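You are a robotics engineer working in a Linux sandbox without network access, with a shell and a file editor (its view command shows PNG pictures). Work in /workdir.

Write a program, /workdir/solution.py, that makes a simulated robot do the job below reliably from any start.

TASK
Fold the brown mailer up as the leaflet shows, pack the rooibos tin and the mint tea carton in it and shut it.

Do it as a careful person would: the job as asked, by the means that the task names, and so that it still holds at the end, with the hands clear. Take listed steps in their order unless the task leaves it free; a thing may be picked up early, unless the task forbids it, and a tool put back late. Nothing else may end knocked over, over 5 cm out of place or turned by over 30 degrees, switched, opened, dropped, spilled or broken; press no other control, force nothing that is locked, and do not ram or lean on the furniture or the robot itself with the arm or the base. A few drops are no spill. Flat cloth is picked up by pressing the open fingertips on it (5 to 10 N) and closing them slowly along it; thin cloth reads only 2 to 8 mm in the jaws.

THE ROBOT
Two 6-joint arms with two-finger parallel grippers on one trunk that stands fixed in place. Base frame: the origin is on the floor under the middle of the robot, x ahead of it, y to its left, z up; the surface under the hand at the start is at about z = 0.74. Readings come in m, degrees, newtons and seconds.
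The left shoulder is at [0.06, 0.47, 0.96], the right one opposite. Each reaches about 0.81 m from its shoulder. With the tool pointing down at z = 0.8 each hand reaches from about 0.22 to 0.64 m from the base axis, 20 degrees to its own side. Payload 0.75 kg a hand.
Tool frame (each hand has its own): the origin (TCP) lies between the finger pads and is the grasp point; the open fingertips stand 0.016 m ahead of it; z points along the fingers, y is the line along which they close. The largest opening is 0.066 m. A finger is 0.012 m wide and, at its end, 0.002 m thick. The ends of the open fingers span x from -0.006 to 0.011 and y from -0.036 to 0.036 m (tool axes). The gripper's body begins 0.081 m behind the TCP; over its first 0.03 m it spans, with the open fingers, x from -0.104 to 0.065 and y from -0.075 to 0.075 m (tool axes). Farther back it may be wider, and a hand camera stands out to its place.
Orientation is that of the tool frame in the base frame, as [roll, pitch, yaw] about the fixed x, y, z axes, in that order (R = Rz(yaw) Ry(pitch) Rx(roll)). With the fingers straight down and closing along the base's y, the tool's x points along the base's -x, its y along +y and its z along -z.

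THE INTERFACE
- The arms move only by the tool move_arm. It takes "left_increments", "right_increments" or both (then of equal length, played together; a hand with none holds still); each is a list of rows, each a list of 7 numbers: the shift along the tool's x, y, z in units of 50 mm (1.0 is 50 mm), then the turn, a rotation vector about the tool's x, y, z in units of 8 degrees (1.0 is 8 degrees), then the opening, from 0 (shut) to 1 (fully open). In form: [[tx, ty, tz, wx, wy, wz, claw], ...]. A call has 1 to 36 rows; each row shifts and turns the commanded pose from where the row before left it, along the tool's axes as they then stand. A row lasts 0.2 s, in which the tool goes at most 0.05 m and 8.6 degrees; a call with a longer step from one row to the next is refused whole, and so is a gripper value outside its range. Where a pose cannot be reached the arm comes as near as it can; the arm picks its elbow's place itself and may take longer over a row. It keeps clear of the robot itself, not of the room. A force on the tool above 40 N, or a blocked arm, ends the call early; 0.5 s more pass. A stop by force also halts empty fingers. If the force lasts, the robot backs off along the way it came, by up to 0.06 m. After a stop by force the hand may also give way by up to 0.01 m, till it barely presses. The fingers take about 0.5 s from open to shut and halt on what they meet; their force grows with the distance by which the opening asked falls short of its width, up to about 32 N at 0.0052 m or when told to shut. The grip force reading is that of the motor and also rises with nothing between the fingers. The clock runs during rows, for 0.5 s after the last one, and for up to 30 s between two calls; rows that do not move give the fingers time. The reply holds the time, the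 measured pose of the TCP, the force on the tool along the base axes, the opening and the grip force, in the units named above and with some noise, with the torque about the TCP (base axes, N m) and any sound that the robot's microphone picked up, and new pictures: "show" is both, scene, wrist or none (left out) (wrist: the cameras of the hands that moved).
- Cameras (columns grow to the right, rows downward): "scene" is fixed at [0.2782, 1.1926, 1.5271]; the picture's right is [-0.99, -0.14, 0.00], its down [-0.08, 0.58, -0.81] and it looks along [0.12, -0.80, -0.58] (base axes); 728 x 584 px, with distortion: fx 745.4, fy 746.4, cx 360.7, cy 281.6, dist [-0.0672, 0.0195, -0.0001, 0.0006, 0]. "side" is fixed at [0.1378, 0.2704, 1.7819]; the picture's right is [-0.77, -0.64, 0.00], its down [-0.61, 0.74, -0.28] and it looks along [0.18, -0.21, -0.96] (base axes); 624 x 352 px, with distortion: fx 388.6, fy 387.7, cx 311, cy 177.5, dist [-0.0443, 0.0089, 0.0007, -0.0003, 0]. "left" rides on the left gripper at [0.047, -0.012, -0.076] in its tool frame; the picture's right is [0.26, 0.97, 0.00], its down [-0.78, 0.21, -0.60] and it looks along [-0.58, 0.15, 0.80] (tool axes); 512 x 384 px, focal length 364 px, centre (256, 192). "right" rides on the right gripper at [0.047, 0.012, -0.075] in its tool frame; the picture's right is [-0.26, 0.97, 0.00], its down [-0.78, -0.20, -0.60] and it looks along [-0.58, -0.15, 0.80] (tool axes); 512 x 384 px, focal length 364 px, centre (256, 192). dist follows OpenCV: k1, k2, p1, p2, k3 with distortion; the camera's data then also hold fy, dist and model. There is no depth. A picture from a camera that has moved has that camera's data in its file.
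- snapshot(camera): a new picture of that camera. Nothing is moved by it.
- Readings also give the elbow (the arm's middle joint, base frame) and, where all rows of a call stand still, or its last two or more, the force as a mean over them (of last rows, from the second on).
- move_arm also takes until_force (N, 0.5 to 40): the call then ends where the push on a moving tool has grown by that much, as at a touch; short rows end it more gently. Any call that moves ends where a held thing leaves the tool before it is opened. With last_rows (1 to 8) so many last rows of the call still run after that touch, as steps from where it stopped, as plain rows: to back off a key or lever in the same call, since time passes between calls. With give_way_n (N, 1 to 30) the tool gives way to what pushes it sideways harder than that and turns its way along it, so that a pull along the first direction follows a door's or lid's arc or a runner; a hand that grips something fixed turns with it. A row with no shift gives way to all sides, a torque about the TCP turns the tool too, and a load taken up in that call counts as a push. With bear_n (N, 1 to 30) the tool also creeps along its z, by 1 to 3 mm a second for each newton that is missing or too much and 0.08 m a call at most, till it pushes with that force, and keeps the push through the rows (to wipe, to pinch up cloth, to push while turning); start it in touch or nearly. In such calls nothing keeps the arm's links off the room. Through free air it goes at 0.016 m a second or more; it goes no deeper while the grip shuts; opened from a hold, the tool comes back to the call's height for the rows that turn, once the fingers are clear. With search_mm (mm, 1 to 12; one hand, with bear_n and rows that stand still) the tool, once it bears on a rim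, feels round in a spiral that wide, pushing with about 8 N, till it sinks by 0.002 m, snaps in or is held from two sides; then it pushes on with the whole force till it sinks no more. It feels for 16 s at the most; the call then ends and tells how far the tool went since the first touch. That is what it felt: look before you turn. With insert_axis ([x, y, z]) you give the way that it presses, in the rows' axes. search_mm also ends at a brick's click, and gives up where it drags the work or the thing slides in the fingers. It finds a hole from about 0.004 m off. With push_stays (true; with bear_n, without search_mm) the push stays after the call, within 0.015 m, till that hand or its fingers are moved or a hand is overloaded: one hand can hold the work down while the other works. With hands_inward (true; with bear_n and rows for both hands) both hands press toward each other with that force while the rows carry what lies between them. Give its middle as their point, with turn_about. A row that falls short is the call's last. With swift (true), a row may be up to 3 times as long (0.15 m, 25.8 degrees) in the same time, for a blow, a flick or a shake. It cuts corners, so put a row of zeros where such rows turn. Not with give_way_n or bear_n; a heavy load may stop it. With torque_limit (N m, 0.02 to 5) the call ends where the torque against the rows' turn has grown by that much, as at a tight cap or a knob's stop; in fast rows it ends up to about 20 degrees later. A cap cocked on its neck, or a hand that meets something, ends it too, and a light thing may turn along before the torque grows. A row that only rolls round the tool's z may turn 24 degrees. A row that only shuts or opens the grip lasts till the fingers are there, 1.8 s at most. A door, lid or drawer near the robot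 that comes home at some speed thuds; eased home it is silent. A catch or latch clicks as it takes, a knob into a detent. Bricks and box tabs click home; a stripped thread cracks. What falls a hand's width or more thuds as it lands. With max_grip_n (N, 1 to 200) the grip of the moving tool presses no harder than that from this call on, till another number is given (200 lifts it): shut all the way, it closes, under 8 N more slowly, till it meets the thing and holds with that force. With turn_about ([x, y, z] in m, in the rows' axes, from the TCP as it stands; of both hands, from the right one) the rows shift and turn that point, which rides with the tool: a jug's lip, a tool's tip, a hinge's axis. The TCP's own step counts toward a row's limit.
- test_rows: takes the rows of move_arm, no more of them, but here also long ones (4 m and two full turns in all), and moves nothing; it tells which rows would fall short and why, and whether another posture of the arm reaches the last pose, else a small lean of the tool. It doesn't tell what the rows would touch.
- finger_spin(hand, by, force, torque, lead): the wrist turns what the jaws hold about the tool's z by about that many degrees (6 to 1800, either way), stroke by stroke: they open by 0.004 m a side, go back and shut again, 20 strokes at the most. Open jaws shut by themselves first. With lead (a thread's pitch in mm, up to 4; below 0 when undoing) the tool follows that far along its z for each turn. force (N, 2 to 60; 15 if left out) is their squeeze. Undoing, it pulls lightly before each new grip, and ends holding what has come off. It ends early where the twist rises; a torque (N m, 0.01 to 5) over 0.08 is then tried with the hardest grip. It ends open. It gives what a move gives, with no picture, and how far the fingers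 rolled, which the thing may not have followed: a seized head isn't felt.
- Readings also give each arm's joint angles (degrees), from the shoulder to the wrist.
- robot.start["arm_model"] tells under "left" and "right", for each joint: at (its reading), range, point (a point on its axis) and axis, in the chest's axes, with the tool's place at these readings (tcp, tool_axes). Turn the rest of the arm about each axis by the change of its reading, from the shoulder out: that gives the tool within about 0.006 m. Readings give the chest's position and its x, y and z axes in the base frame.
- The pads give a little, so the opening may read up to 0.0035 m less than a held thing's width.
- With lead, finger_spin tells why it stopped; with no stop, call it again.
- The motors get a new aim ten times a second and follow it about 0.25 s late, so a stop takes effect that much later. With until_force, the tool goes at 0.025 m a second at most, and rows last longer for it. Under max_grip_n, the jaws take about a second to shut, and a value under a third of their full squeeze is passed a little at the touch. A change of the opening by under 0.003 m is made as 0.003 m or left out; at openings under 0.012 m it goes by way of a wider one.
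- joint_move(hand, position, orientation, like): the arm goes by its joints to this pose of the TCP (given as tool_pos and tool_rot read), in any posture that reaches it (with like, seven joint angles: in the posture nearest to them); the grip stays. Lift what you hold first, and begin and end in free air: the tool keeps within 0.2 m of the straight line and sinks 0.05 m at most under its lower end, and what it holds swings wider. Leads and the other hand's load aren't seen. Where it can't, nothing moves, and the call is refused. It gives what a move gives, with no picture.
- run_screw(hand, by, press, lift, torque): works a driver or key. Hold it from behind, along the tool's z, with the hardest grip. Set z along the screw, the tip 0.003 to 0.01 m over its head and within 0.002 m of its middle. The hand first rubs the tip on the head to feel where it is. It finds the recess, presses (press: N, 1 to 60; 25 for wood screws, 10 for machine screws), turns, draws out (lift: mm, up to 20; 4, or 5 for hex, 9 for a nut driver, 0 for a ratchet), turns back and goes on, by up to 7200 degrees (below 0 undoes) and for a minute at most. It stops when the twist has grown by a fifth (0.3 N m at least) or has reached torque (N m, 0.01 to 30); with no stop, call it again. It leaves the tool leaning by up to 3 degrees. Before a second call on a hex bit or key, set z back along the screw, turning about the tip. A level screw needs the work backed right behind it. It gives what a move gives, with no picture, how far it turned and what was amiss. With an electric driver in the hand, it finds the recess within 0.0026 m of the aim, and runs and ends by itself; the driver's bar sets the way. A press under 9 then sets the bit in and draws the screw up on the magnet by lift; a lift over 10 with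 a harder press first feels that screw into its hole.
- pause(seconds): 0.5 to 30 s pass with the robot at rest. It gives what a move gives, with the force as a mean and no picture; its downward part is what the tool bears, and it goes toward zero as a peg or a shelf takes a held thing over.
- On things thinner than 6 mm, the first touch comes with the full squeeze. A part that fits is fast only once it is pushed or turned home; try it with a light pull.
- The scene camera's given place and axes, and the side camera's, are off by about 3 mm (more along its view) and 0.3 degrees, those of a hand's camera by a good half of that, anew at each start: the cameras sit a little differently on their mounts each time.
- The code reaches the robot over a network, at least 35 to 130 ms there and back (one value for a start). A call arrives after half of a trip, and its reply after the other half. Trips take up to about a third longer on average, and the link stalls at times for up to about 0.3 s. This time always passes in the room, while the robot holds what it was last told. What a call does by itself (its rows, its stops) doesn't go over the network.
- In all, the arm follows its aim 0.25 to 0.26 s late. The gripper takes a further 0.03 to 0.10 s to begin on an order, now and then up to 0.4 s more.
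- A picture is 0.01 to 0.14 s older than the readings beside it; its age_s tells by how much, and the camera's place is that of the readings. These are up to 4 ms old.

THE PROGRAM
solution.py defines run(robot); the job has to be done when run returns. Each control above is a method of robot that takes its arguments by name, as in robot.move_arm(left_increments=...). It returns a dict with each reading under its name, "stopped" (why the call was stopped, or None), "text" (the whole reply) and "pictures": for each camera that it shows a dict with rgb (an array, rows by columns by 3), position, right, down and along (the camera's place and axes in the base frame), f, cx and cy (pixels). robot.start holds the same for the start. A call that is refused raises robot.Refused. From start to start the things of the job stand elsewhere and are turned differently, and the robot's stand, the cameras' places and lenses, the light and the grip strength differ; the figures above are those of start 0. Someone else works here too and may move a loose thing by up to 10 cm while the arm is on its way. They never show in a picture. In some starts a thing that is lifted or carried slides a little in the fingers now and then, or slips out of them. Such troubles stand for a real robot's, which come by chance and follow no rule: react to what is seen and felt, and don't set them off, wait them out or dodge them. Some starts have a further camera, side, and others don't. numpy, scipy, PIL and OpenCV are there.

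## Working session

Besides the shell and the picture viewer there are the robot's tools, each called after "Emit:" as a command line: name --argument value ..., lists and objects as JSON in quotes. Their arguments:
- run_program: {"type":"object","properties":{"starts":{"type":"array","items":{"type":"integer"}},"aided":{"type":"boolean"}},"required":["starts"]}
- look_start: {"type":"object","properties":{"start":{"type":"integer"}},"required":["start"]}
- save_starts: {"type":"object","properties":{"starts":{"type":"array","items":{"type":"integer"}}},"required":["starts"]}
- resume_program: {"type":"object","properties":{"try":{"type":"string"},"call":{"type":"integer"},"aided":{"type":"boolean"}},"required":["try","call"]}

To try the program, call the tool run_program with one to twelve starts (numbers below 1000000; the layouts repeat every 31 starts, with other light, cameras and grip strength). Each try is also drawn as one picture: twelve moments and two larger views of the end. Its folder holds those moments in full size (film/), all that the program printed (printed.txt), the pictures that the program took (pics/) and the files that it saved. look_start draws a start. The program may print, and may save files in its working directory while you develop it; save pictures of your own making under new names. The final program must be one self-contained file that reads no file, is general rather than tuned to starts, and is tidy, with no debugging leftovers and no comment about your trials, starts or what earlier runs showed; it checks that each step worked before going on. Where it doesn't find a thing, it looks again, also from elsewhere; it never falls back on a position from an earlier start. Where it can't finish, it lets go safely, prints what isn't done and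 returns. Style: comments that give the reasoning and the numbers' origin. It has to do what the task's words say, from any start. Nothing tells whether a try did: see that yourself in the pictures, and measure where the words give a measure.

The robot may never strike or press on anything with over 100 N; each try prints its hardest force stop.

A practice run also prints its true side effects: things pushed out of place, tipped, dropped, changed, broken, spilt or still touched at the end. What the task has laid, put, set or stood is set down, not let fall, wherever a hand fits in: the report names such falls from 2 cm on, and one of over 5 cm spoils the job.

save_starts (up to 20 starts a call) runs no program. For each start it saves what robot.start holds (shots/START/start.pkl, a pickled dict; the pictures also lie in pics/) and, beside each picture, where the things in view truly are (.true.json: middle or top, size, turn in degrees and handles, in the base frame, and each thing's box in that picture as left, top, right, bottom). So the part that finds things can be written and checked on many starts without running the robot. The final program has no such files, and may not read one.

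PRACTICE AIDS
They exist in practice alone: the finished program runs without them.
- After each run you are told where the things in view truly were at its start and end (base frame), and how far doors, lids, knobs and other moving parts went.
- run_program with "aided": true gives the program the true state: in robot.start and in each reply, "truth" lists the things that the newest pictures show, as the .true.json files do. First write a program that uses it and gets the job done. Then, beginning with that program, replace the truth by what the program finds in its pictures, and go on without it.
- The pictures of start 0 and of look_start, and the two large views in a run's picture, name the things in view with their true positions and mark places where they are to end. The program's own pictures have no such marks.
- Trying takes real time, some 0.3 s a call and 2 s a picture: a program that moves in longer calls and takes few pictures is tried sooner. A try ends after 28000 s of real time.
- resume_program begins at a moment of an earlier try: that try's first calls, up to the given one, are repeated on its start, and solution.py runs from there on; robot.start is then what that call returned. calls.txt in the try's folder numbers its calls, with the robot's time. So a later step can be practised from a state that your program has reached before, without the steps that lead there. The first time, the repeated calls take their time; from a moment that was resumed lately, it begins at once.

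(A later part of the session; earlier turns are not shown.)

Emit:
run_program --starts '[148,149,150,151,152,153,154,155,156,157,158,159]'

```text
start 148: the program ran to its end; ended at 951 s after 377 calls; force stops 0; side effects: none; picture: runs/097_start148/film.png
truly, at the start (base frame, m): brown mailer middle [0.327, -0.025, 0.741], turned -120.0 degrees; rooibos tin middle [0.235, 0.39, 0.749], turned -20.0 degrees; brown mailer inside top [0.331, -0.027, 0.743], turned -120.0 degrees; mint tea carton middle [0.335, -0.406, 0.749], turned -157.0 degrees; brown mailer left inner wall middle [0.427, 0.148, 0.741], turned to 0.0 degrees (shut 90.0, open 0.0); brown mailer left wall top middle [0.41, 0.118, 0.741], turned to 0.0 degrees (shut 90.0, open 0.0); brown mailer left outer wall middle [0.392, 0.088, 0.741], turned to -0.0 degrees (shut 90.0, open 0.0); brown mailer left front ear middle [0.312, 0.122, 0.741], turned to -0.0 degrees (shut 90.0, open 0.0); brown mailer right back ear middle [0.342, -0.172, 0.741], turned to 0.0 degrees (shut 90.0, open 0.0); brown mailer right lid wing middle [0.423, -0.208, 0.741], turned to 0.0 degrees (shut 90.0, open 0.0); brown mailer left back ear middle [0.462, 0.036, 0.741], turned to 0.0 degrees (shut 90.0, open 0.0); brown mailer right outer wall middle [0.262, -0.137, 0.741], turned to -0.0 degrees (shut 90.0, open 0.0); brown mailer right wall top middle [0.245, -0.168, 0.741], turned to 0.0 degrees (shut 90.0, open 0.0); brown mailer back wall middle [0.403, -0.069, 0.741], turned to -0.0 degrees (shut 90.0, open 0.0); brown mailer lid middle [0.478, -0.112, 0.741], turned to -0.0 degrees (shut 90.0, open 0.0); brown mailer right inner wall middle [0.227, -0.197, 0.741], turned to 0.0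 degrees (shut 90.0, open 0.0)
truly, at the end (base frame, m): brown mailer middle [0.376, 0.002, 0.741], turned -86.0 degrees; rooibos tin middle [0.376, 0.039, 0.752], turned -176.0 degrees; mint tea carton middle [0.385, -0.037, 0.752], turned 5.0 degrees; brown mailer right wall top middle [0.383, -0.093, 0.805], turned to 81.1 degrees (shut 90.0, open 0.0); brown mailer left wall top middle [0.369, 0.097, 0.805], turned to 81.6 degrees (shut 90.0, open 0.0); brown mailer right outer wall middle [0.383, -0.096, 0.773], turned to 89.6 degrees (shut 90.0, open 0.0); brown mailer left outer wall middle [0.368, 0.101, 0.773], turned to 89.6 degrees (shut 90.0, open 0.0); brown mailer right inner wall middle [0.382, -0.089, 0.775], turned to 98.1 degrees (shut 90.0, open 0.0); brown mailer left inner wall middle [0.369, 0.093, 0.775], turned to 97.7 degrees (shut 90.0, open 0.0); brown mailer right lid wing middle [0.383, -0.081, 0.779], turned to 97.9 degrees (shut 90.0, open 0.0); brown mailer left lid wing middle [0.371, 0.086, 0.779], turned to 97.8 degrees (shut 90.0, open 0.0); brown mailer lid middle [0.376, 0.002, 0.802], turned to 91.5 degrees (shut 90.0, open 0.0); brown mailer tuck flap middle [0.322, -0.002, 0.772], turned to 88.1 degrees (shut 90.0, open 0.0); brown mailer front wall middle [0.319, -0.002, 0.773], turned to 89.3 degrees (shut 90.0, open 0.0); brown mailer back wall middle [0.432, 0.006, 0.773], turned to 90.9 degrees (shut 90.0, open 0.0); thick post middle [0.305, -0.548, 0.808], turned -90.0 degrees
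truly, parts that move: brown mailer left inner wall turns from 90 (shut) to 0 (open) degrees: 0 at the start, 0 to 109.6 on the way, 97.7 at the end; brown mailer left wall top turns from 90 (shut) to 0 (open) degrees: 0 at the start, -0.1 to 97.2 on the way, 81.6 at the end; brown mailer left outer wall turns from 90 (shut) to 0 (open) degrees: -0 at the start, -0.1 to 90.6 on the way, 89.6 at the end; brown mailer left front ear turns from 90 (shut) to 0 (open) degrees: -0 at the start, -42.5 to 172 on the way, 89.6 at the end; brown mailer right back ear turns from 90 (shut) to 0 (open) degrees: 0 at the start, -12.1 to 172 on the way, 89.5 at the end; brown mailer right lid wing turns from 90 (shut) to 0 (open) degrees: 0 at the start, -0.2 to 172 on the way, 97.9 at the end; brown mailer left back ear turns from 90 (shut) to 0 (open) degrees: 0 at the start, -24 to 172 on the way, 89.5 at the end; brown mailer right outer wall turns from 90 (shut) to 0 (open) degrees: -0 at the start, -0 to 90.7 on the way, 89.6 at the end
trouble: the wing has not come up
trouble: stopped in row 11 (left hand): the held thing left the tool; the commanded pose is now the measured one
done: the mailer is folded, packed and shut

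start 149: the program ran to its end; ended at 837 s after 303 calls; force stops 0; side effects: none; picture: runs/097_start149/film.png
truly, at the start (base frame, m): brown mailer middle [0.325, 0.105, 0.741], turned -108.0 degrees; rooibos tin middle [0.403, 0.47, 0.749], turned -167.0 degrees; brown mailer inside top [0.329, 0.104, 0.743], turned -108.0 degrees; mint tea carton middle [0.332, -0.321, 0.749], turned 45.0 degrees; brown mailer right inner wall middle [0.262, -0.084, 0.741], turned to 0.0 degrees (shut 90.0, open 0.0); brown mailer right wall top middle [0.273, -0.052, 0.741], turned to 0.0 degrees (shut 90.0, open 0.0); brown mailer right outer wall middle [0.284, -0.018, 0.741], turned to -0.0 degrees (shut 90.0, open 0.0); brown mailer right back ear middle [0.369, -0.036, 0.741], turned to 0.0 degrees (shut 90.0, open 0.0); brown mailer right front ear middle [0.205, 0.018, 0.741], turned to -0.0 degrees (shut 90.0, open 0.0); brown mailer right lid wing middle [0.456, -0.055, 0.741], turned to 0.0 degrees (shut 90.0, open 0.0); brown mailer back wall middle [0.408, 0.077, 0.741], turned to -0.0 degrees (shut 90.0, open 0.0); brown mailer front wall middle [0.241, 0.133, 0.741], turned to 0.0 degrees (shut 90.0, open 0.0); brown mailer left inner wall middle [0.387, 0.294, 0.741], turned to 0.0 degrees (shut 90.0, open 0.0); brown mailer left wall top middle [0.377, 0.261, 0.741], turned to 0.0 degrees (shut 90.0, open 0.0); brown mailer left outer wall middle [0.366, 0.228, 0.741], turned to -0.0 degrees (shut 90.0, open 0.0); brown mailer left back ear middle [0.445, 0.192, 0.741], turned to 0.0 degrees (shut 90.0, open 0.0)
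truly, at the end (base frame, m): brown mailer middle [0.374, -0.006, 0.741], turned -91.0 degrees; rooibos tin middle [0.376, 0.03, 0.752], turned -1.0 degrees; brown mailer inside top [0.378, -0.006, 0.743], turned -91.0 degrees; mint tea carton middle [0.378, -0.044, 0.752], turned -179.0 degrees; brown mailer right wall top middle [0.374, -0.102, 0.805], turned to 83.0 degrees (shut 90.0, open 0.0); brown mailer left wall top middle [0.375, 0.089, 0.805], turned to 84.0 degrees (shut 90.0, open 0.0); brown mailer right outer wall middle [0.374, -0.105, 0.773], turned to 89.6 degrees (shut 90.0, open 0.0); brown mailer right back ear middle [0.405, -0.102, 0.771], turned to 89.5 degrees (shut 90.0, open 0.0); brown mailer right inner wall middle [0.374, -0.098, 0.774], turned to 96.3 degrees (shut 90.0, open 0.0); brown mailer left outer wall middle [0.375, 0.092, 0.773], turned to 89.6 degrees (shut 90.0, open 0.0); brown mailer right front ear middle [0.342, -0.101, 0.772], turned to 89.5 degrees (shut 90.0, open 0.0); brown mailer right lid wing middle [0.375, -0.09, 0.779], turned to 97.9 degrees (shut 90.0, open 0.0); brown mailer left inner wall middle [0.375, 0.085, 0.774], turned to 95.3 degrees (shut 90.0, open 0.0); brown mailer left back ear middle [0.406, 0.088, 0.771], turned to 89.5 degrees (shut 90.0, open 0.0); brown mailer left front ear middle [0.344, 0.089, 0.772], turned to 89.5 degrees (shut 90.0, open 0.0); brown mailer left lid wing middle [0.376, 0.077, 0.779], turned to 98.5 degrees (shut 90.0, open 0.0)
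truly, parts that move: brown mailer right inner wall turns from 90 (shut) to 0 (open) degrees: 0 at the start, -0.1 to 108.4 on the way, 96.3 at the end; brown mailer right wall top turns from 90 (shut) to 0 (open) degrees: 0 at the start, -1.7 to 95.1 on the way, 83 at the end; brown mailer right outer wall turns from 90 (shut) to 0 (open) degrees: -0 at the start, -0.1 to 90.6 on the way, 89.6 at the end; brown mailer right back ear turns from 90 (shut) to 0 (open) degrees: 0 at the start, -13.5 to 172 on the way, 89.5 at the end; brown mailer right front ear turns from 90 (shut) to 0 (open) degrees: -0 at the start, -34.7 to 172 on the way, 89.5 at the end; brown mailer right lid wing turns from 90 (shut) to 0 (open) degrees: 0 at the start, -0.2 to 172 on the way, 97.9 at the end; brown mailer back wall turns from 90 (shut) to 0 (open) degrees: -0 at the start, -0.1 to 147.7 on the way, 90.9 at the end; brown mailer front wall turns from 90 (shut) to 0 (open) degrees: 0 at the start, 0 to 148.5 on the way, 89.4 at the end
done: the mailer is folded, packed and shut

start 150: the program ran to its end; ended at 872 s after 325 calls; force stops 0; side effects: none; picture: runs/097_start150/film.png
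truly, at the start (base frame, m): brown mailer middle [0.36, -0.132, 0.741], turned -98.0 degrees; rooibos tin middle [0.296, 0.188, 0.749], turned 3.0 degrees; brown mailer inside top [0.364, -0.132, 0.743], turned -98.0 degrees; mint tea carton middle [0.542, -0.437, 0.749], turned -166.0 degrees; brown mailer right back ear middle [0.429, -0.263, 0.741], turned to 0.0 degrees (shut 90.0, open 0.0); brown mailer right wall top middle [0.337, -0.295, 0.741], turned to 0.0 degrees (shut 90.0, open 0.0); brown mailer right inner wall middle [0.332, -0.329, 0.741], turned to 0.0 degrees (shut 90.0, open 0.0); brown mailer right lid wing middle [0.517, -0.265, 0.741], turned to 0.0 degrees (shut 90.0, open 0.0); brown mailer right outer wall middle [0.341, -0.26, 0.741], turned to -0.0 degrees (shut 90.0, open 0.0); brown mailer left front ear middle [0.291, -0.001, 0.741], turned to -0.0 degrees (shut 90.0, open 0.0); brown mailer left wall top middle [0.383, 0.032, 0.741], turned to 0.0 degrees (shut 90.0, open 0.0); brown mailer left outer wall middle [0.378, -0.003, 0.741], turned to -0.0 degrees (shut 90.0, open 0.0); brown mailer left inner wall middle [0.387, 0.066, 0.741], turned to 0.0 degrees (shut 90.0, open 0.0); brown mailer back wall middle [0.447, -0.144, 0.741], turned to -0.0 degrees (shut 90.0, open 0.0); brown mailer lid middle [0.532, -0.156, 0.741], turned to -0.0 degrees (shut 90.0, open 0.0); brown mailer right front ear middle [0.257, -0.238, 0.741], turned to -0.0 degrees (shut 90.0, open 0.0)
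truly, at the end (base frame, m): brown mailer middle [0.375, 0.004, 0.741], turned -92.0 degrees; rooibos tin middle [0.382, 0.04, 0.752], turned 179.0 degrees; brown mailer inside top [0.379, 0.004, 0.743], turned -92.0 degrees; mint tea carton middle [0.377, -0.033, 0.752], turned -1.0 degrees; brown mailer left wall top middle [0.378, 0.099, 0.805], turned to 81.0 degrees (shut 90.0, open 0.0); brown mailer right wall top middle [0.372, -0.091, 0.805], turned to 81.2 degrees (shut 90.0, open 0.0); brown mailer left outer wall middle [0.378, 0.103, 0.773], turned to 89.6 degrees (shut 90.0, open 0.0); brown mailer left inner wall middle [0.378, 0.096, 0.775], turned to 98.2 degrees (shut 90.0, open 0.0); brown mailer left front ear middle [0.346, 0.1, 0.772], turned to 89.5 degrees (shut 90.0, open 0.0); brown mailer left back ear middle [0.409, 0.098, 0.771], turned to 89.5 degrees (shut 90.0, open 0.0); brown mailer right outer wall middle [0.372, -0.094, 0.773], turned to 89.6 degrees (shut 90.0, open 0.0); brown mailer left lid wing middle [0.379, 0.088, 0.779], turned to 97.9 degrees (shut 90.0, open 0.0); brown mailer right back ear middle [0.403, -0.092, 0.771], turned to 89.5 degrees (shut 90.0, open 0.0); brown mailer right inner wall middle [0.372, -0.087, 0.775], turned to 98.1 degrees (shut 90.0, open 0.0); brown mailer right front ear middle [0.34, -0.09, 0.772], turned to 89.5 degrees (shut 90.0, open 0.0); brown mailer right lid wing middle [0.373, -0.079, 0.779], turned to 98.2 degrees (shut 90.0, open 0.0)
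truly, parts that move: brown mailer right back ear turns from 90 (shut) to 0 (open) degrees: 0 at the start, -13.4 to 172 on the way, 89.5 at the end; brown mailer right wall top turns from 90 (shut) to 0 (open) degrees: 0 at the start, -1.4 to 96.3 on the way, 81.2 at the end; brown mailer right inner wall turns from 90 (shut) to 0 (open) degrees: 0 at the start, 0 to 111.3 on the way, 98.1 at the end; brown mailer right lid wing turns from 90 (shut) to 0 (open) degrees: 0 at the start, -0.1 to 172 on the way, 98.2 at the end; brown mailer right outer wall turns from 90 (shut) to 0 (open) degrees: -0 at the start, -0.1 to 91.2 on the way, 89.6 at the end; brown mailer left front ear turns from 90 (shut) to 0 (open) degrees: -0 at the start, -27.9 to 172 on the way, 89.5 at the end; brown mailer left wall top turns from 90 (shut) to 0 (open) degrees: 0 at the start, -0.2 to 98.6 on the way, 81 at the end; brown mailer left outer wall turns from 90 (shut) to 0 (open) degrees: -0 at the start, -0.1 to 90.6 on the way, 89.6 at the end
done: the mailer is folded, packed and shut

start 151: the program ran to its end; ended at 898 s after 335 calls; force stops 0; side effects: none; picture: runs/097_start151/film.png
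truly, at the start (base frame, m): brown mailer middle [0.271, 0.002, 0.741], turned -65.0 degrees; rooibos tin middle [0.294, 0.313, 0.749], turned 172.0 degrees; brown mailer inside top [0.275, 0.004, 0.743], turned -65.0 degrees; mint tea carton middle [0.477, -0.262, 0.749], turned -79.0 degrees; brown mailer right outer wall middle [0.327, -0.116, 0.741], turned to -0.0 degrees (shut 90.0, open 0.0); brown mailer right wall top middle [0.342, -0.147, 0.741], turned to 0.0 degrees (shut 90.0, open 0.0); brown mailer right back ear middle [0.401, -0.069, 0.741], turned to 0.0 degrees (shut 90.0, open 0.0); brown mailer right inner wall middle [0.357, -0.178, 0.741], turned to 0.0 degrees (shut 90.0, open 0.0); brown mailer right front ear middle [0.244, -0.144, 0.741], turned to -0.0 degrees (shut 90.0, open 0.0); brown mailer left lid wing middle [0.382, 0.176, 0.741], turned to 0.0 degrees (shut 90.0, open 0.0); brown mailer back wall middle [0.351, 0.04, 0.741], turned to -0.0 degrees (shut 90.0, open 0.0); brown mailer left back ear middle [0.298, 0.147, 0.741], turned to 0.0 degrees (shut 90.0, open 0.0); brown mailer front wall middle [0.192, -0.036, 0.741], turned to 0.0 degrees (shut 90.0, open 0.0); brown mailer right lid wing middle [0.476, -0.023, 0.741], turned to 0.0 degrees (shut 90.0, open 0.0); brown mailer lid middle [0.429, 0.077, 0.741], turned to -0.0 degrees (shut 90.0, open 0.0); brown mailer left wall top middle [0.201, 0.151, 0.741], turned to 0.0 degrees (shut 90.0, open 0.0)
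truly, at the end (base frame, m): brown mailer middle [0.369, 0.001, 0.741], turned -91.0 degrees; brown mailer inside top [0.373, 0.0, 0.743], turned -91.0 degrees; mint tea carton middle [0.374, -0.034, 0.752], turned 180.0 degrees; brown mailer left wall top middle [0.37, 0.096, 0.805], turned to 81.2 degrees (shut 90.0, open 0.0); brown mailer right wall top middle [0.368, -0.095, 0.805], turned to 80.5 degrees (shut 90.0, open 0.0); brown mailer left outer wall middle [0.371, 0.099, 0.773], turned to 89.6 degrees (shut 90.0, open 0.0); brown mailer right outer wall middle [0.368, -0.098, 0.773], turned to 89.6 degrees (shut 90.0, open 0.0); brown mailer left inner wall middle [0.37, 0.092, 0.775], turned to 98.0 degrees (shut 90.0, open 0.0); brown mailer left front ear middle [0.339, 0.096, 0.772], turned to 89.6 degrees (shut 90.0, open 0.0); brown mailer left back ear middle [0.401, 0.095, 0.771], turned to 89.5 degrees (shut 90.0, open 0.0); brown mailer right inner wall middle [0.368, -0.091, 0.775], turned to 98.7 degrees (shut 90.0, open 0.0); brown mailer right back ear middle [0.399, -0.095, 0.771], turned to 89.5 degrees (shut 90.0, open 0.0); brown mailer left lid wing middle [0.372, 0.084, 0.779], turned to 98.4 degrees (shut 90.0, open 0.0); brown mailer right front ear middle [0.336, -0.094, 0.772], turned to 89.5 degrees (shut 90.0, open 0.0); brown mailer right lid wing middle [0.369, -0.083, 0.779], turned to 98.3 degrees (shut 90.0, open 0.0); brown mailer lid middle [0.37, 0.001, 0.802], turned to 91.5 degrees (shut 90.0, open 0.0)
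truly, parts that move: brown mailer right outer wall turns from 90 (shut) to 0 (open) degrees: -0 at the start, -0.1 to 90.8 on the way, 89.6 at the end; brown mailer right wall top turns from 90 (shut) to 0 (open) degrees: 0 at the start, -0.2 to 89.7 on the way, 80.5 at the end; brown mailer right back ear turns from 90 (shut) to 0 (open) degrees: 0 at the start, -11.5 to 172 on the way, 89.5 at the end; brown mailer right inner wall turns from 90 (shut) to 0 (open) degrees: 0 at the start, 0 to 109.7 on the way, 98.7 at the end; brown mailer right front ear turns from 90 (shut) to 0 (open) degrees: -0 at the start, -30 to 172 on the way, 89.5 at the end; brown mailer left lid wing turns from 90 (shut) to 0 (open) degrees: 0 at the start, -16.6 to 172 on the way, 98.4 at the end; brown mailer back wall turns from 90 (shut) to 0 (open) degrees: -0 at the start, -0.1 to 146.2 on the way, 90.9 at the end; brown mailer left back ear turns from 90 (shut) to 0 (open) degrees: 0 at the start, -23.5 to 172 on the way, 89.5 at the end
done: the mailer is folded, packed and shut

start 152: the program ran to its end; ended at 916 s after 341 calls; force stops 0; side effects: none; picture: runs/097_start152/film.png
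truly, at the start (base frame, m): brown mailer middle [0.295, -0.032, 0.741], turned -88.0 degrees; rooibos tin middle [0.35, 0.355, 0.749], turned -101.0 degrees; brown mailer inside top [0.299, -0.032, 0.743], turned -88.0 degrees; mint tea carton middle [0.44, -0.235, 0.749], turned -109.0 degrees; brown mailer left back ear middle [0.377, 0.091, 0.741], turned to 0.0 degrees (shut 90.0, open 0.0); brown mailer left inner wall middle [0.288, 0.167, 0.741], turned to 0.0 degrees (shut 90.0, open 0.0); brown mailer left wall top middle [0.289, 0.133, 0.741], turned to 0.0 degrees (shut 90.0, open 0.0); brown mailer left lid wing middle [0.466, 0.085, 0.741], turned to 0.0 degrees (shut 90.0, open 0.0); brown mailer left outer wall middle [0.29, 0.098, 0.741], turned to -0.0 degrees (shut 90.0, open 0.0); brown mailer right outer wall middle [0.3, -0.162, 0.741], turned to -0.0 degrees (shut 90.0, open 0.0); brown mailer right wall top middle [0.301, -0.197, 0.741], turned to 0.0 degrees (shut 90.0, open 0.0); brown mailer right inner wall middle [0.303, -0.231, 0.741], turned to 0.0 degrees (shut 90.0, open 0.0); brown mailer right back ear middle [0.386, -0.149, 0.741], turned to 0.0 degrees (shut 90.0, open 0.0); brown mailer back wall middle [0.383, -0.029, 0.741], turned to -0.0 degrees (shut 90.0, open 0.0); brown mailer right front ear middle [0.213, -0.155, 0.741], turned to -0.0 degrees (shut 90.0, open 0.0); brown mailer left front ear middle [0.204, 0.085, 0.741], turned to -0.0 degrees (shut 90.0, open 0.0)
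truly, at the end (base frame, m): brown mailer middle [0.379, 0.008, 0.741], turned -87.0 degrees; rooibos tin middle [0.382, 0.045, 0.752], turned -177.0 degrees; brown mailer inside top [0.383, 0.008, 0.743], turned -87.0 degrees; mint tea carton middle [0.385, -0.033, 0.752], turned -177.0 degrees; brown mailer left wall top middle [0.375, 0.103, 0.804], turned to 92.1 degrees (shut 90.0, open 0.0); brown mailer right wall top middle [0.384, -0.087, 0.805], turned to 88.4 degrees (shut 90.0, open 0.0); brown mailer left outer wall middle [0.375, 0.106, 0.773], turned to 89.6 degrees (shut 90.0, open 0.0); brown mailer right outer wall middle [0.384, -0.091, 0.773], turned to 89.6 degrees (shut 90.0, open 0.0); brown mailer left back ear middle [0.406, 0.104, 0.771], turned to 89.5 degrees (shut 90.0, open 0.0); brown mailer left inner wall middle [0.375, 0.099, 0.773], turned to 87.2 degrees (shut 90.0, open 0.0); brown mailer right front ear middle [0.352, -0.089, 0.772], turned to 89.5 degrees (shut 90.0, open 0.0); brown mailer right inner wall middle [0.384, -0.084, 0.774], turned to 91.0 degrees (shut 90.0, open 0.0); brown mailer left front ear middle [0.343, 0.101, 0.772], turned to 89.5 degrees (shut 90.0, open 0.0); brown mailer right back ear middle [0.415, -0.086, 0.771], turned to 89.5 degrees (shut 90.0, open 0.0); brown mailer left lid wing middle [0.377, 0.091, 0.779], turned to 98.7 degrees (shut 90.0, open 0.0); brown mailer right lid wing middle [0.385, -0.076, 0.779], turned to 98.0 degrees (shut 90.0, open 0.0)
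truly, parts that move: brown mailer left back ear turns from 90 (shut) to 0 (open) degrees: 0 at the start, -26.5 to 172 on the way, 89.5 at the end; brown mailer left inner wall turns from 90 (shut) to 0 (open) degrees: 0 at the start, -0.1 to 106.6 on the way, 87.2 at the end; brown mailer left wall top turns from 90 (shut) to 0 (open) degrees: 0 at the start, -0.1 to 98.3 on the way, 92.1 at the end; brown mailer left lid wing turns from 90 (shut) to 0 (open) degrees: 0 at the start, -17.6 to 172 on the way, 98.7 at the end; brown mailer left outer wall turns from 90 (shut) to 0 (open) degrees: -0 at the start, -0.1 to 90.6 on the way, 89.6 at the end; brown mailer right outer wall turns from 90 (shut) to 0 (open) degrees: -0 at the start, -0.1 to 90.9 on the way, 89.6 at the end; brown mailer right wall top turns from 90 (shut) to 0 (open) degrees: 0 at the start, -1.6 to 98.6 on the way, 88.4 at the end; brown mailer right inner wall turns from 90 (shut) to 0 (open) degrees: 0 at the start, -0.1 to 107.4 on the way, 91 at the end
done: the mailer is folded, packed and shut

start 153: the program ran to its end; ended at 896 s after 353 calls; force stops 0; side effects: none; picture: runs/097_start153/film.png
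truly, at the start (base frame, m): brown mailer middle [0.305, 0.089, 0.741], turned -114.0 degrees; rooibos tin middle [0.305, 0.388, 0.749], turned 151.0 degrees; brown mailer inside top [0.308, 0.087, 0.743], turned -114.0 degrees; mint tea carton middle [0.328, -0.229, 0.749], turned -1.0 degrees; brown mailer right outer wall middle [0.252, -0.03, 0.741], turned to -0.0 degrees (shut 90.0, open 0.0); brown mailer right back ear middle [0.335, -0.056, 0.741], turned to 0.0 degrees (shut 90.0, open 0.0); brown mailer right wall top middle [0.238, -0.062, 0.741], turned to 0.0 degrees (shut 90.0, open 0.0); brown mailer right inner wall middle [0.224, -0.093, 0.741], turned to 0.0 degrees (shut 90.0, open 0.0); brown mailer back wall middle [0.385, 0.053, 0.741], turned to -0.0 degrees (shut 90.0, open 0.0); brown mailer right front ear middle [0.177, 0.014, 0.741], turned to -0.0 degrees (shut 90.0, open 0.0); brown mailer right lid wing middle [0.42, -0.083, 0.741], turned to 0.0 degrees (shut 90.0, open 0.0); brown mailer front wall middle [0.225, 0.124, 0.741], turned to 0.0 degrees (shut 90.0, open 0.0); brown mailer left inner wall middle [0.386, 0.271, 0.741], turned to 0.0 degrees (shut 90.0, open 0.0); brown mailer lid middle [0.464, 0.018, 0.741], turned to -0.0 degrees (shut 90.0, open 0.0); brown mailer left wall top middle [0.372, 0.239, 0.741], turned to 0.0 degrees (shut 90.0, open 0.0); brown mailer left outer wall middle [0.358, 0.207, 0.741], turned to -0.0 degrees (shut 90.0, open 0.0)
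truly, at the end (base frame, m): brown mailer middle [0.38, 0.01, 0.741], turned -89.0 degrees; rooibos tin middle [0.386, 0.046, 0.752], turned 3.0 degrees; brown mailer inside top [0.384, 0.01, 0.743], turned -89.0 degrees; mint tea carton middle [0.387, -0.029, 0.752], turned -177.0 degrees; brown mailer left wall top middle [0.377, 0.105, 0.805], turned to 81.5 degrees (shut 90.0, open 0.0); brown mailer right wall top middle [0.382, -0.085, 0.805], turned to 81.4 degrees (shut 90.0, open 0.0); brown mailer left outer wall middle [0.377, 0.108, 0.773], turned to 89.6 degrees (shut 90.0, open 0.0); brown mailer right outer wall middle [0.382, -0.089, 0.773], turned to 89.6 degrees (shut 90.0, open 0.0); brown mailer left back ear middle [0.408, 0.106, 0.771], turned to 89.5 degrees (shut 90.0, open 0.0); brown mailer left inner wall middle [0.377, 0.101, 0.775], turned to 97.8 degrees (shut 90.0, open 0.0); brown mailer left front ear middle [0.345, 0.104, 0.772], turned to 89.5 degrees (shut 90.0, open 0.0); brown mailer left lid wing middle [0.379, 0.094, 0.779], turned to 96.4 degrees (shut 90.0, open 0.0); brown mailer right inner wall middle [0.382, -0.082, 0.775], turned to 97.8 degrees (shut 90.0, open 0.0); brown mailer right back ear middle [0.413, -0.085, 0.771], turned to 89.5 degrees (shut 90.0, open 0.0); brown mailer right lid wing middle [0.383, -0.074, 0.779], turned to 98.2 degrees (shut 90.0, open 0.0); thick post middle [0.305, -0.448, 0.808], turned -90.0 degrees
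truly, parts that move: brown mailer right outer wall turns from 90 (shut) to 0 (open) degrees: -0 at the start, -0.1 to 91 on the way, 89.6 at the end; brown mailer right back ear turns from 90 (shut) to 0 (open) degrees: 0 at the start, -11.9 to 172 on the way, 89.5 at the end; brown mailer right wall top turns from 90 (shut) to 0 (open) degrees: 0 at the start, -1.5 to 97.4 on the way, 81.4 at the end; brown mailer right inner wall turns from 90 (shut) to 0 (open) degrees: 0 at the start, -0.1 to 107.8 on the way, 97.8 at the end; brown mailer back wall turns from 90 (shut) to 0 (open) degrees: -0 at the start, -0.1 to 146.3 on the way, 90.9 at the end; brown mailer right front ear turns from 90 (shut) to 0 (open) degrees: -0 at the start, -39.1 to 172 on the way, 89.5 at the end; brown mailer right lid wing turns from 90 (shut) to 0 (open) degrees: 0 at the start, -0.3 to 172 on the way, 98.2 at the end; brown mailer front wall turns from 90 (shut) to 0 (open) degrees: 0 at the start, 0 to 149.6 on the way, 89.4 at the end
trouble: the rooibos tin is no longer under the hand
done: the mailer is folded, packed and shut

start 154: the program ran to its end; ended at 880 s after 318 calls; force stops 0; side effects: none; picture: runs/097_start154/film.png
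truly, at the start (base frame, m): brown mailer middle [0.377, -0.146, 0.741], turned -103.0 degrees; rooibos tin middle [0.321, 0.265, 0.749], turned 64.0 degrees; brown mailer inside top [0.381, -0.147, 0.743], turned -103.0 degrees; mint tea carton middle [0.473, -0.399, 0.749], turned -134.0 degrees; brown mailer left front ear middle [0.32, -0.009, 0.741], turned to -0.0 degrees (shut 90.0, open 0.0); brown mailer left wall top middle [0.414, 0.015, 0.741], turned to 0.0 degrees (shut 90.0, open 0.0); brown mailer left inner wall middle [0.422, 0.048, 0.741], turned to 0.0 degrees (shut 90.0, open 0.0); brown mailer left outer wall middle [0.406, -0.019, 0.741], turned to -0.0 degrees (shut 90.0, open 0.0); brown mailer left back ear middle [0.489, -0.048, 0.741], turned to 0.0 degrees (shut 90.0, open 0.0); brown mailer front wall middle [0.292, -0.126, 0.741], turned to 0.0 degrees (shut 90.0, open 0.0); brown mailer back wall middle [0.463, -0.166, 0.741], turned to -0.0 degrees (shut 90.0, open 0.0); brown mailer right outer wall middle [0.348, -0.272, 0.741], turned to -0.0 degrees (shut 90.0, open 0.0); brown mailer right wall top middle [0.34, -0.306, 0.741], turned to 0.0 degrees (shut 90.0, open 0.0); brown mailer right front ear middle [0.265, -0.243, 0.741], turned to -0.0 degrees (shut 90.0, open 0.0); brown mailer left lid wing middle [0.572, -0.078, 0.741], turned to 0.0 degrees (shut 90.0, open 0.0); brown mailer right back ear middle [0.434, -0.282, 0.741], turned to 0.0 degrees (shut 90.0, open 0.0)
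truly, at the end (base frame, m): brown mailer middle [0.378, -0.004, 0.741], turned -90.0 degrees; rooibos tin middle [0.386, 0.032, 0.752], turned 0.0 degrees; brown mailer inside top [0.382, -0.004, 0.743], turned -90.0 degrees; mint tea carton middle [0.383, -0.042, 0.752], turned -179.0 degrees; brown mailer right wall top middle [0.377, -0.099, 0.805], turned to 81.8 degrees (shut 90.0, open 0.0); brown mailer left wall top middle [0.378, 0.091, 0.805], turned to 81.4 degrees (shut 90.0, open 0.0); brown mailer right outer wall middle [0.377, -0.103, 0.773], turned to 89.6 degrees (shut 90.0, open 0.0); brown mailer left outer wall middle [0.378, 0.094, 0.773], turned to 89.6 degrees (shut 90.0, open 0.0); brown mailer right inner wall middle [0.377, -0.096, 0.774], turned to 97.4 degrees (shut 90.0, open 0.0); brown mailer right back ear middle [0.408, -0.099, 0.771], turned to 89.5 degrees (shut 90.0, open 0.0); brown mailer right front ear middle [0.346, -0.099, 0.772], turned to 89.6 degrees (shut 90.0, open 0.0); brown mailer right lid wing middle [0.379, -0.088, 0.779], turned to 98.1 degrees (shut 90.0, open 0.0); brown mailer left inner wall middle [0.378, 0.087, 0.775], turned to 97.8 degrees (shut 90.0, open 0.0); brown mailer left back ear middle [0.409, 0.091, 0.771], turned to 89.5 degrees (shut 90.0, open 0.0); brown mailer left front ear middle [0.346, 0.091, 0.772], turned to 89.6 degrees (shut 90.0, open 0.0); brown mailer left lid wing middle [0.379, 0.08, 0.779], turned to 98.1 degrees (shut 90.0, open 0.0)
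truly, parts that move: brown mailer left front ear turns from 90 (shut) to 0 (open) degrees: -0 at the start, -41.8 to 172 on the way, 89.6 at the end; brown mailer left wall top turns from 90 (shut) to 0 (open) degrees: 0 at the start, -0.2 to 97.6 on the way, 81.4 at the end; brown mailer left inner wall turns from 90 (shut) to 0 (open) degrees: 0 at the start, -0.1 to 109 on the way, 97.8 at the end; brown mailer left outer wall turns from 90 (shut) to 0 (open) degrees: -0 at the start, -0 to 90.6 on the way, 89.6 at the end; brown mailer left back ear turns from 90 (shut) to 0 (open) degrees: 0 at the start, -27.9 to 172 on the way, 89.5 at the end; brown mailer front wall turns from 90 (shut) to 0 (open) degrees: 0 at the start, 0 to 150.2 on the way, 89.4 at the end; brown mailer back wall turns from 90 (shut) to 0 (open) degrees: -0 at the start, -0.1 to 148.2 on the way, 90.9 at the end; brown mailer right outer wall turns from 90 (shut) to 0 (open) degrees: -0 at the start, -0.1 to 91 on the way, 89.6 at the end
done: the mailer is folded, packed and shut

start 155: the program ran to its end; ended at 869 s after 316 calls; force stops 0; side effects: none; picture: runs/097_start155/film.png
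truly, at the start (base frame, m): brown mailer middle [0.282, 0.124, 0.741], turned -98.0 degrees; rooibos tin middle [0.331, 0.43, 0.749], turned 171.0 degrees; brown mailer inside top [0.286, 0.123, 0.743], turned -98.0 degrees; mint tea carton middle [0.333, -0.242, 0.749], turned -3.0 degrees; brown mailer right back ear middle [0.351, -0.007, 0.741], turned to 0.0 degrees (shut 90.0, open 0.0); brown mailer right outer wall middle [0.264, -0.005, 0.741], turned to -0.0 degrees (shut 90.0, open 0.0); brown mailer right lid wing middle [0.44, -0.01, 0.741], turned to 0.0 degrees (shut 90.0, open 0.0); brown mailer right wall top middle [0.259, -0.04, 0.741], turned to 0.0 degrees (shut 90.0, open 0.0); brown mailer right inner wall middle [0.255, -0.074, 0.741], turned to 0.0 degrees (shut 90.0, open 0.0); brown mailer back wall middle [0.37, 0.111, 0.741], turned to -0.0 degrees (shut 90.0, open 0.0); brown mailer lid middle [0.455, 0.099, 0.741], turned to -0.0 degrees (shut 90.0, open 0.0); brown mailer right front ear middle [0.18, 0.017, 0.741], turned to -0.0 degrees (shut 90.0, open 0.0); brown mailer left inner wall middle [0.31, 0.321, 0.741], turned to 0.0 degrees (shut 90.0, open 0.0); brown mailer left wall top middle [0.305, 0.287, 0.741], turned to 0.0 degrees (shut 90.0, open 0.0); brown mailer tuck flap middle [0.537, 0.088, 0.741], turned to -0.0 degrees (shut 90.0, open 0.0); brown mailer left outer wall middle [0.3, 0.252, 0.741], turned to -0.0 degrees (shut 90.0, open 0.0)
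truly, at the end (base frame, m): brown mailer middle [0.377, 0.003, 0.741], turned -88.0 degrees; rooibos tin middle [0.38, 0.043, 0.752], turned 1.0 degrees; brown mailer inside top [0.381, 0.004, 0.743], turned -88.0 degrees; mint tea carton middle [0.385, -0.033, 0.752], turned -178.0 degrees; brown mailer left wall top middle [0.373, 0.099, 0.805], turned to 82.2 degrees (shut 90.0, open 0.0); brown mailer right wall top middle [0.38, -0.092, 0.805], turned to 82.0 degrees (shut 90.0, open 0.0); brown mailer left outer wall middle [0.373, 0.102, 0.773], turned to 89.6 degrees (shut 90.0, open 0.0); brown mailer right outer wall middle [0.38, -0.095, 0.773], turned to 89.6 degrees (shut 90.0, open 0.0); brown mailer left back ear middle [0.404, 0.1, 0.771], turned to 89.5 degrees (shut 90.0, open 0.0); brown mailer left inner wall middle [0.373, 0.095, 0.774], turned to 97.1 degrees (shut 90.0, open 0.0); brown mailer right front ear middle [0.348, -0.093, 0.772], turned to 89.5 degrees (shut 90.0, open 0.0); brown mailer right inner wall middle [0.38, -0.088, 0.774], turned to 97.2 degrees (shut 90.0, open 0.0); brown mailer left front ear middle [0.342, 0.097, 0.772], turned to 89.5 degrees (shut 90.0, open 0.0); brown mailer left lid wing middle [0.375, 0.087, 0.779], turned to 98.1 degrees (shut 90.0, open 0.0); brown mailer right back ear middle [0.411, -0.091, 0.771], turned to 89.5 degrees (shut 90.0, open 0.0); brown mailer right lid wing middle [0.381, -0.08, 0.779], turned to 98.0 degrees (shut 90.0, open 0.0)
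truly, parts that move: brown mailer right back ear turns from 90 (shut) to 0 (open) degrees: 0 at the start, -13.3 to 172 on the way, 89.5 at the end; brown mailer right outer wall turns from 90 (shut) to 0 (open) degrees: -0 at the start, -0.1 to 90.9 on the way, 89.6 at the end; brown mailer right lid wing turns from 90 (shut) to 0 (open) degrees: 0 at the start, -0.6 to 172 on the way, 98 at the end; brown mailer right wall top turns from 90 (shut) to 0 (open) degrees: 0 at the start, -1.2 to 97.5 on the way, 82 at the end; brown mailer right inner wall turns from 90 (shut) to 0 (open) degrees: 0 at the start, 0 to 109.2 on the way, 97.2 at the end; brown mailer back wall turns from 90 (shut) to 0 (open) degrees: -0 at the start, -0.1 to 147.3 on the way, 90.9 at the end; brown mailer lid turns from 90 (shut) to 0 (open) degrees: -0 at the start, -5.6 to 91.5 on the way, 91.5 at the end; brown mailer right front ear turns from 90 (shut) to 0 (open) degrees: -0 at the start, -31.5 to 172 on the way, 89.5 at the end
done: the mailer is folded, packed and shut

start 156: the program ran to its end; ended at 870 s after 329 calls; force stops 0; side effects: none; picture: runs/097_start156/film.png
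truly, at the start (base frame, m): brown mailer middle [0.319, -0.058, 0.741], turned -105.0 degrees; rooibos tin middle [0.275, 0.24, 0.749], turned 85.0 degrees; brown mailer inside top [0.323, -0.059, 0.743], turned -105.0 degrees; mint tea carton middle [0.474, -0.326, 0.749], turned 26.0 degrees; brown mailer left front ear middle [0.265, 0.08, 0.741], turned to -0.0 degrees (shut 90.0, open 0.0); brown mailer right back ear middle [0.372, -0.196, 0.741], turned to 0.0 degrees (shut 90.0, open 0.0); brown mailer left outer wall middle [0.352, 0.068, 0.741], turned to -0.0 degrees (shut 90.0, open 0.0); brown mailer left wall top middle [0.36, 0.101, 0.741], turned to 0.0 degrees (shut 90.0, open 0.0); brown mailer right wall top middle [0.277, -0.218, 0.741], turned to 0.0 degrees (shut 90.0, open 0.0); brown mailer right outer wall middle [0.286, -0.184, 0.741], turned to -0.0 degrees (shut 90.0, open 0.0); brown mailer right inner wall middle [0.269, -0.251, 0.741], turned to 0.0 degrees (shut 90.0, open 0.0); brown mailer front wall middle [0.234, -0.036, 0.741], turned to 0.0 degrees (shut 90.0, open 0.0); brown mailer right lid wing middle [0.46, -0.209, 0.741], turned to 0.0 degrees (shut 90.0, open 0.0); brown mailer left inner wall middle [0.369, 0.134, 0.741], turned to 0.0 degrees (shut 90.0, open 0.0); brown mailer left back ear middle [0.433, 0.036, 0.741], turned to 0.0 degrees (shut 90.0, open 0.0); brown mailer back wall middle [0.404, -0.081, 0.741], turned to -0.0 degrees (shut 90.0, open 0.0)
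truly, at the end (base frame, m): brown mailer middle [0.376, 0.007, 0.741], turned -88.0 degrees; rooibos tin middle [0.38, 0.044, 0.752], turned -179.0 degrees; brown mailer inside top [0.38, 0.007, 0.743], turned -88.0 degrees; mint tea carton middle [0.381, -0.031, 0.752], turned -178.0 degrees; brown mailer left wall top middle [0.373, 0.102, 0.805], turned to 80.8 degrees (shut 90.0, open 0.0); brown mailer right wall top middle [0.379, -0.089, 0.805], turned to 80.5 degrees (shut 90.0, open 0.0); brown mailer left outer wall middle [0.373, 0.105, 0.773], turned to 89.6 degrees (shut 90.0, open 0.0); brown mailer left back ear middle [0.404, 0.103, 0.771], turned to 89.5 degrees (shut 90.0, open 0.0); brown mailer left inner wall middle [0.374, 0.098, 0.775], turned to 98.4 degrees (shut 90.0, open 0.0); brown mailer right outer wall middle [0.379, -0.092, 0.773], turned to 89.6 degrees (shut 90.0, open 0.0); brown mailer left lid wing middle [0.375, 0.093, 0.779], turned to 91.5 degrees (shut 90.0, open 0.0); brown mailer left front ear middle [0.342, 0.101, 0.772], turned to 89.5 degrees (shut 90.0, open 0.0); brown mailer right inner wall middle [0.379, -0.085, 0.775], turned to 98.7 degrees (shut 90.0, open 0.0); brown mailer right front ear middle [0.347, -0.089, 0.772], turned to 89.5 degrees (shut 90.0, open 0.0); brown mailer right back ear middle [0.41, -0.088, 0.771], turned to 89.5 degrees (shut 90.0, open 0.0); brown mailer right lid wing middle [0.38, -0.079, 0.779], turned to 92.2 degrees (shut 90.0, open 0.0)
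truly, parts that move: brown mailer left front ear turns from 90 (shut) to 0 (open) degrees: -0 at the start, -39.5 to 172 on the way, 89.5 at the end; brown mailer right back ear turns from 90 (shut) to 0 (open) degrees: 0 at the start, -11.9 to 172 on the way, 89.5 at the end; brown mailer left outer wall turns from 90 (shut) to 0 (open) degrees: -0 at the start, -0 to 90.6 on the way, 89.6 at the end; brown mailer left wall top turns from 90 (shut) to 0 (open) degrees: 0 at the start, -0.1 to 96.9 on the way, 80.8 at the end; brown mailer right wall top turns from 90 (shut) to 0 (open) degrees: 0 at the start, -0.1 to 96 on the way, 80.5 at the end; brown mailer right outer wall turns from 90 (shut) to 0 (open) degrees: -0 at the start, -0.1 to 90.9 on the way, 89.6 at the end; brown mailer right inner wall turns from 90 (shut) to 0 (open) degrees: 0 at the start, 0 to 109 on the way, 98.7 at the end; brown mailer front wall turns from 90 (shut) to 0 (open) degrees: 0 at the start, 0 to 149.7 on the way, 89.3 at the end
done: the mailer is folded, packed and shut

start 157: the program ran to its end; ended at 901 s after 331 calls; force stops 0; side effects: none; picture: runs/097_start157/film.png
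truly, at the start (base frame, m): brown mailer middle [0.322, -0.033, 0.741], turned -61.0 degrees; rooibos tin middle [0.361, 0.34, 0.749], turned 55.0 degrees; brown mailer inside top [0.325, -0.031, 0.743], turned -61.0 degrees; mint tea carton middle [0.502, -0.291, 0.749], turned 86.0 degrees; brown mailer left lid wing middle [0.421, 0.148, 0.741], turned to 0.0 degrees (shut 90.0, open 0.0); brown mailer left back ear middle [0.339, 0.114, 0.741], turned to 0.0 degrees (shut 90.0, open 0.0); brown mailer right front ear middle [0.304, -0.18, 0.741], turned to -0.0 degrees (shut 90.0, open 0.0); brown mailer left wall top middle [0.241, 0.111, 0.741], turned to 0.0 degrees (shut 90.0, open 0.0); brown mailer left inner wall middle [0.225, 0.141, 0.741], turned to 0.0 degrees (shut 90.0, open 0.0); brown mailer left outer wall middle [0.258, 0.08, 0.741], turned to -0.0 degrees (shut 90.0, open 0.0); brown mailer right outer wall middle [0.385, -0.147, 0.741], turned to -0.0 degrees (shut 90.0, open 0.0); brown mailer lid middle [0.474, 0.052, 0.741], turned to -0.0 degrees (shut 90.0, open 0.0); brown mailer right wall top middle [0.402, -0.177, 0.741], turned to 0.0 degrees (shut 90.0, open 0.0); brown mailer front wall middle [0.245, -0.076, 0.741], turned to 0.0 degrees (shut 90.0, open 0.0); brown mailer back wall middle [0.399, 0.01, 0.741], turned to -0.0 degrees (shut 90.0, open 0.0); brown mailer right inner wall middle [0.419, -0.207, 0.741], turned to 0.0 degrees (shut 90.0, open 0.0)
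truly, at the end (base frame, m): brown mailer middle [0.37, 0.0, 0.741], turned -91.0 degrees; rooibos tin middle [0.375, 0.037, 0.752], turned 178.0 degrees; brown mailer inside top [0.374, 0.0, 0.743], turned -91.0 degrees; mint tea carton middle [0.376, -0.039, 0.752], turned 0.0 degrees; brown mailer left wall top middle [0.371, 0.095, 0.805], turned to 81.5 degrees (shut 90.0, open 0.0); brown mailer right wall top middle [0.368, -0.096, 0.805], turned to 81.6 degrees (shut 90.0, open 0.0); brown mailer left outer wall middle [0.371, 0.098, 0.773], turned to 89.6 degrees (shut 90.0, open 0.0); brown mailer right outer wall middle [0.368, -0.099, 0.773], turned to 89.6 degrees (shut 90.0, open 0.0); brown mailer left inner wall middle [0.371, 0.091, 0.775], turned to 97.8 degrees (shut 90.0, open 0.0); brown mailer left front ear middle [0.34, 0.095, 0.772], turned to 89.5 degrees (shut 90.0, open 0.0); brown mailer left back ear middle [0.402, 0.094, 0.771], turned to 89.5 degrees (shut 90.0, open 0.0); brown mailer right inner wall middle [0.368, -0.092, 0.775], turned to 97.6 degrees (shut 90.0, open 0.0); brown mailer right back ear middle [0.399, -0.096, 0.771], turned to 89.5 degrees (shut 90.0, open 0.0); brown mailer right front ear middle [0.336, -0.095, 0.772], turned to 89.5 degrees (shut 90.0, open 0.0); brown mailer left lid wing middle [0.372, 0.083, 0.779], turned to 98.5 degrees (shut 90.0, open 0.0); brown mailer right lid wing middle [0.369, -0.084, 0.779], turned to 98.2 degrees (shut 90.0, open 0.0)
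truly, parts that move: brown mailer left lid wing turns from 90 (shut) to 0 (open) degrees: 0 at the start, -17.6 to 172 on the way, 98.5 at the end; brown mailer left back ear turns from 90 (shut) to 0 (open) degrees: 0 at the start, -27.7 to 172 on the way, 89.5 at the end; brown mailer right front ear turns from 90 (shut) to 0 (open) degrees: -0 at the start, -36.4 to 172 on the way, 89.5 at the end; brown mailer left wall top turns from 90 (shut) to 0 (open) degrees: 0 at the start, -0.2 to 98.4 on the way, 81.5 at the end; brown mailer left inner wall turns from 90 (shut) to 0 (open) degrees: 0 at the start, -0.1 to 108.9 on the way, 97.8 at the end; brown mailer left outer wall turns from 90 (shut) to 0 (open) degrees: -0 at the start, -0 to 90.6 on the way, 89.6 at the end; brown mailer right outer wall turns from 90 (shut) to 0 (open) degrees: -0 at the start, -0.1 to 90.9 on the way, 89.6 at the end; brown mailer lid turns from 90 (shut) to 0 (open) degrees: -0 at the start, -5.5 to 91.5 on the way, 91.5 at the end
done: the mailer is folded, packed and shut

start 158: the program ran to its end; ended at 870 s after 331 calls; force stops 1, the hardest at 40 N; side effects: none; picture: runs/097_start158/film.png
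truly, at the start (base frame, m): brown mailer middle [0.276, -0.098, 0.741], turned -118.0 degrees; rooibos tin middle [0.405, 0.172, 0.749], turned -31.0 degrees; brown mailer inside top [0.28, -0.1, 0.743], turned -118.0 degrees; mint tea carton middle [0.392, -0.418, 0.749], turned 130.0 degrees; brown mailer left outer wall middle [0.338, 0.016, 0.741], turned to -0.0 degrees (shut 90.0, open 0.0); brown mailer left front ear middle [0.257, 0.049, 0.741], turned to -0.0 degrees (shut 90.0, open 0.0); brown mailer left wall top middle [0.355, 0.047, 0.741], turned to 0.0 degrees (shut 90.0, open 0.0); brown mailer front wall middle [0.199, -0.056, 0.741], turned to 0.0 degrees (shut 90.0, open 0.0); brown mailer left inner wall middle [0.371, 0.077, 0.741], turned to 0.0 degrees (shut 90.0, open 0.0); brown mailer left back ear middle [0.409, -0.034, 0.741], turned to 0.0 degrees (shut 90.0, open 0.0); brown mailer back wall middle [0.354, -0.14, 0.741], turned to -0.0 degrees (shut 90.0, open 0.0); brown mailer right lid wing middle [0.377, -0.278, 0.741], turned to 0.0 degrees (shut 90.0, open 0.0); brown mailer right back ear middle [0.295, -0.245, 0.741], turned to 0.0 degrees (shut 90.0, open 0.0); brown mailer left lid wing middle [0.482, -0.084, 0.741], turned to 0.0 degrees (shut 90.0, open 0.0); brown mailer lid middle [0.43, -0.181, 0.741], turned to -0.0 degrees (shut 90.0, open 0.0); brown mailer right wall top middle [0.198, -0.243, 0.741], turned to 0.0 degrees (shut 90.0, open 0.0)
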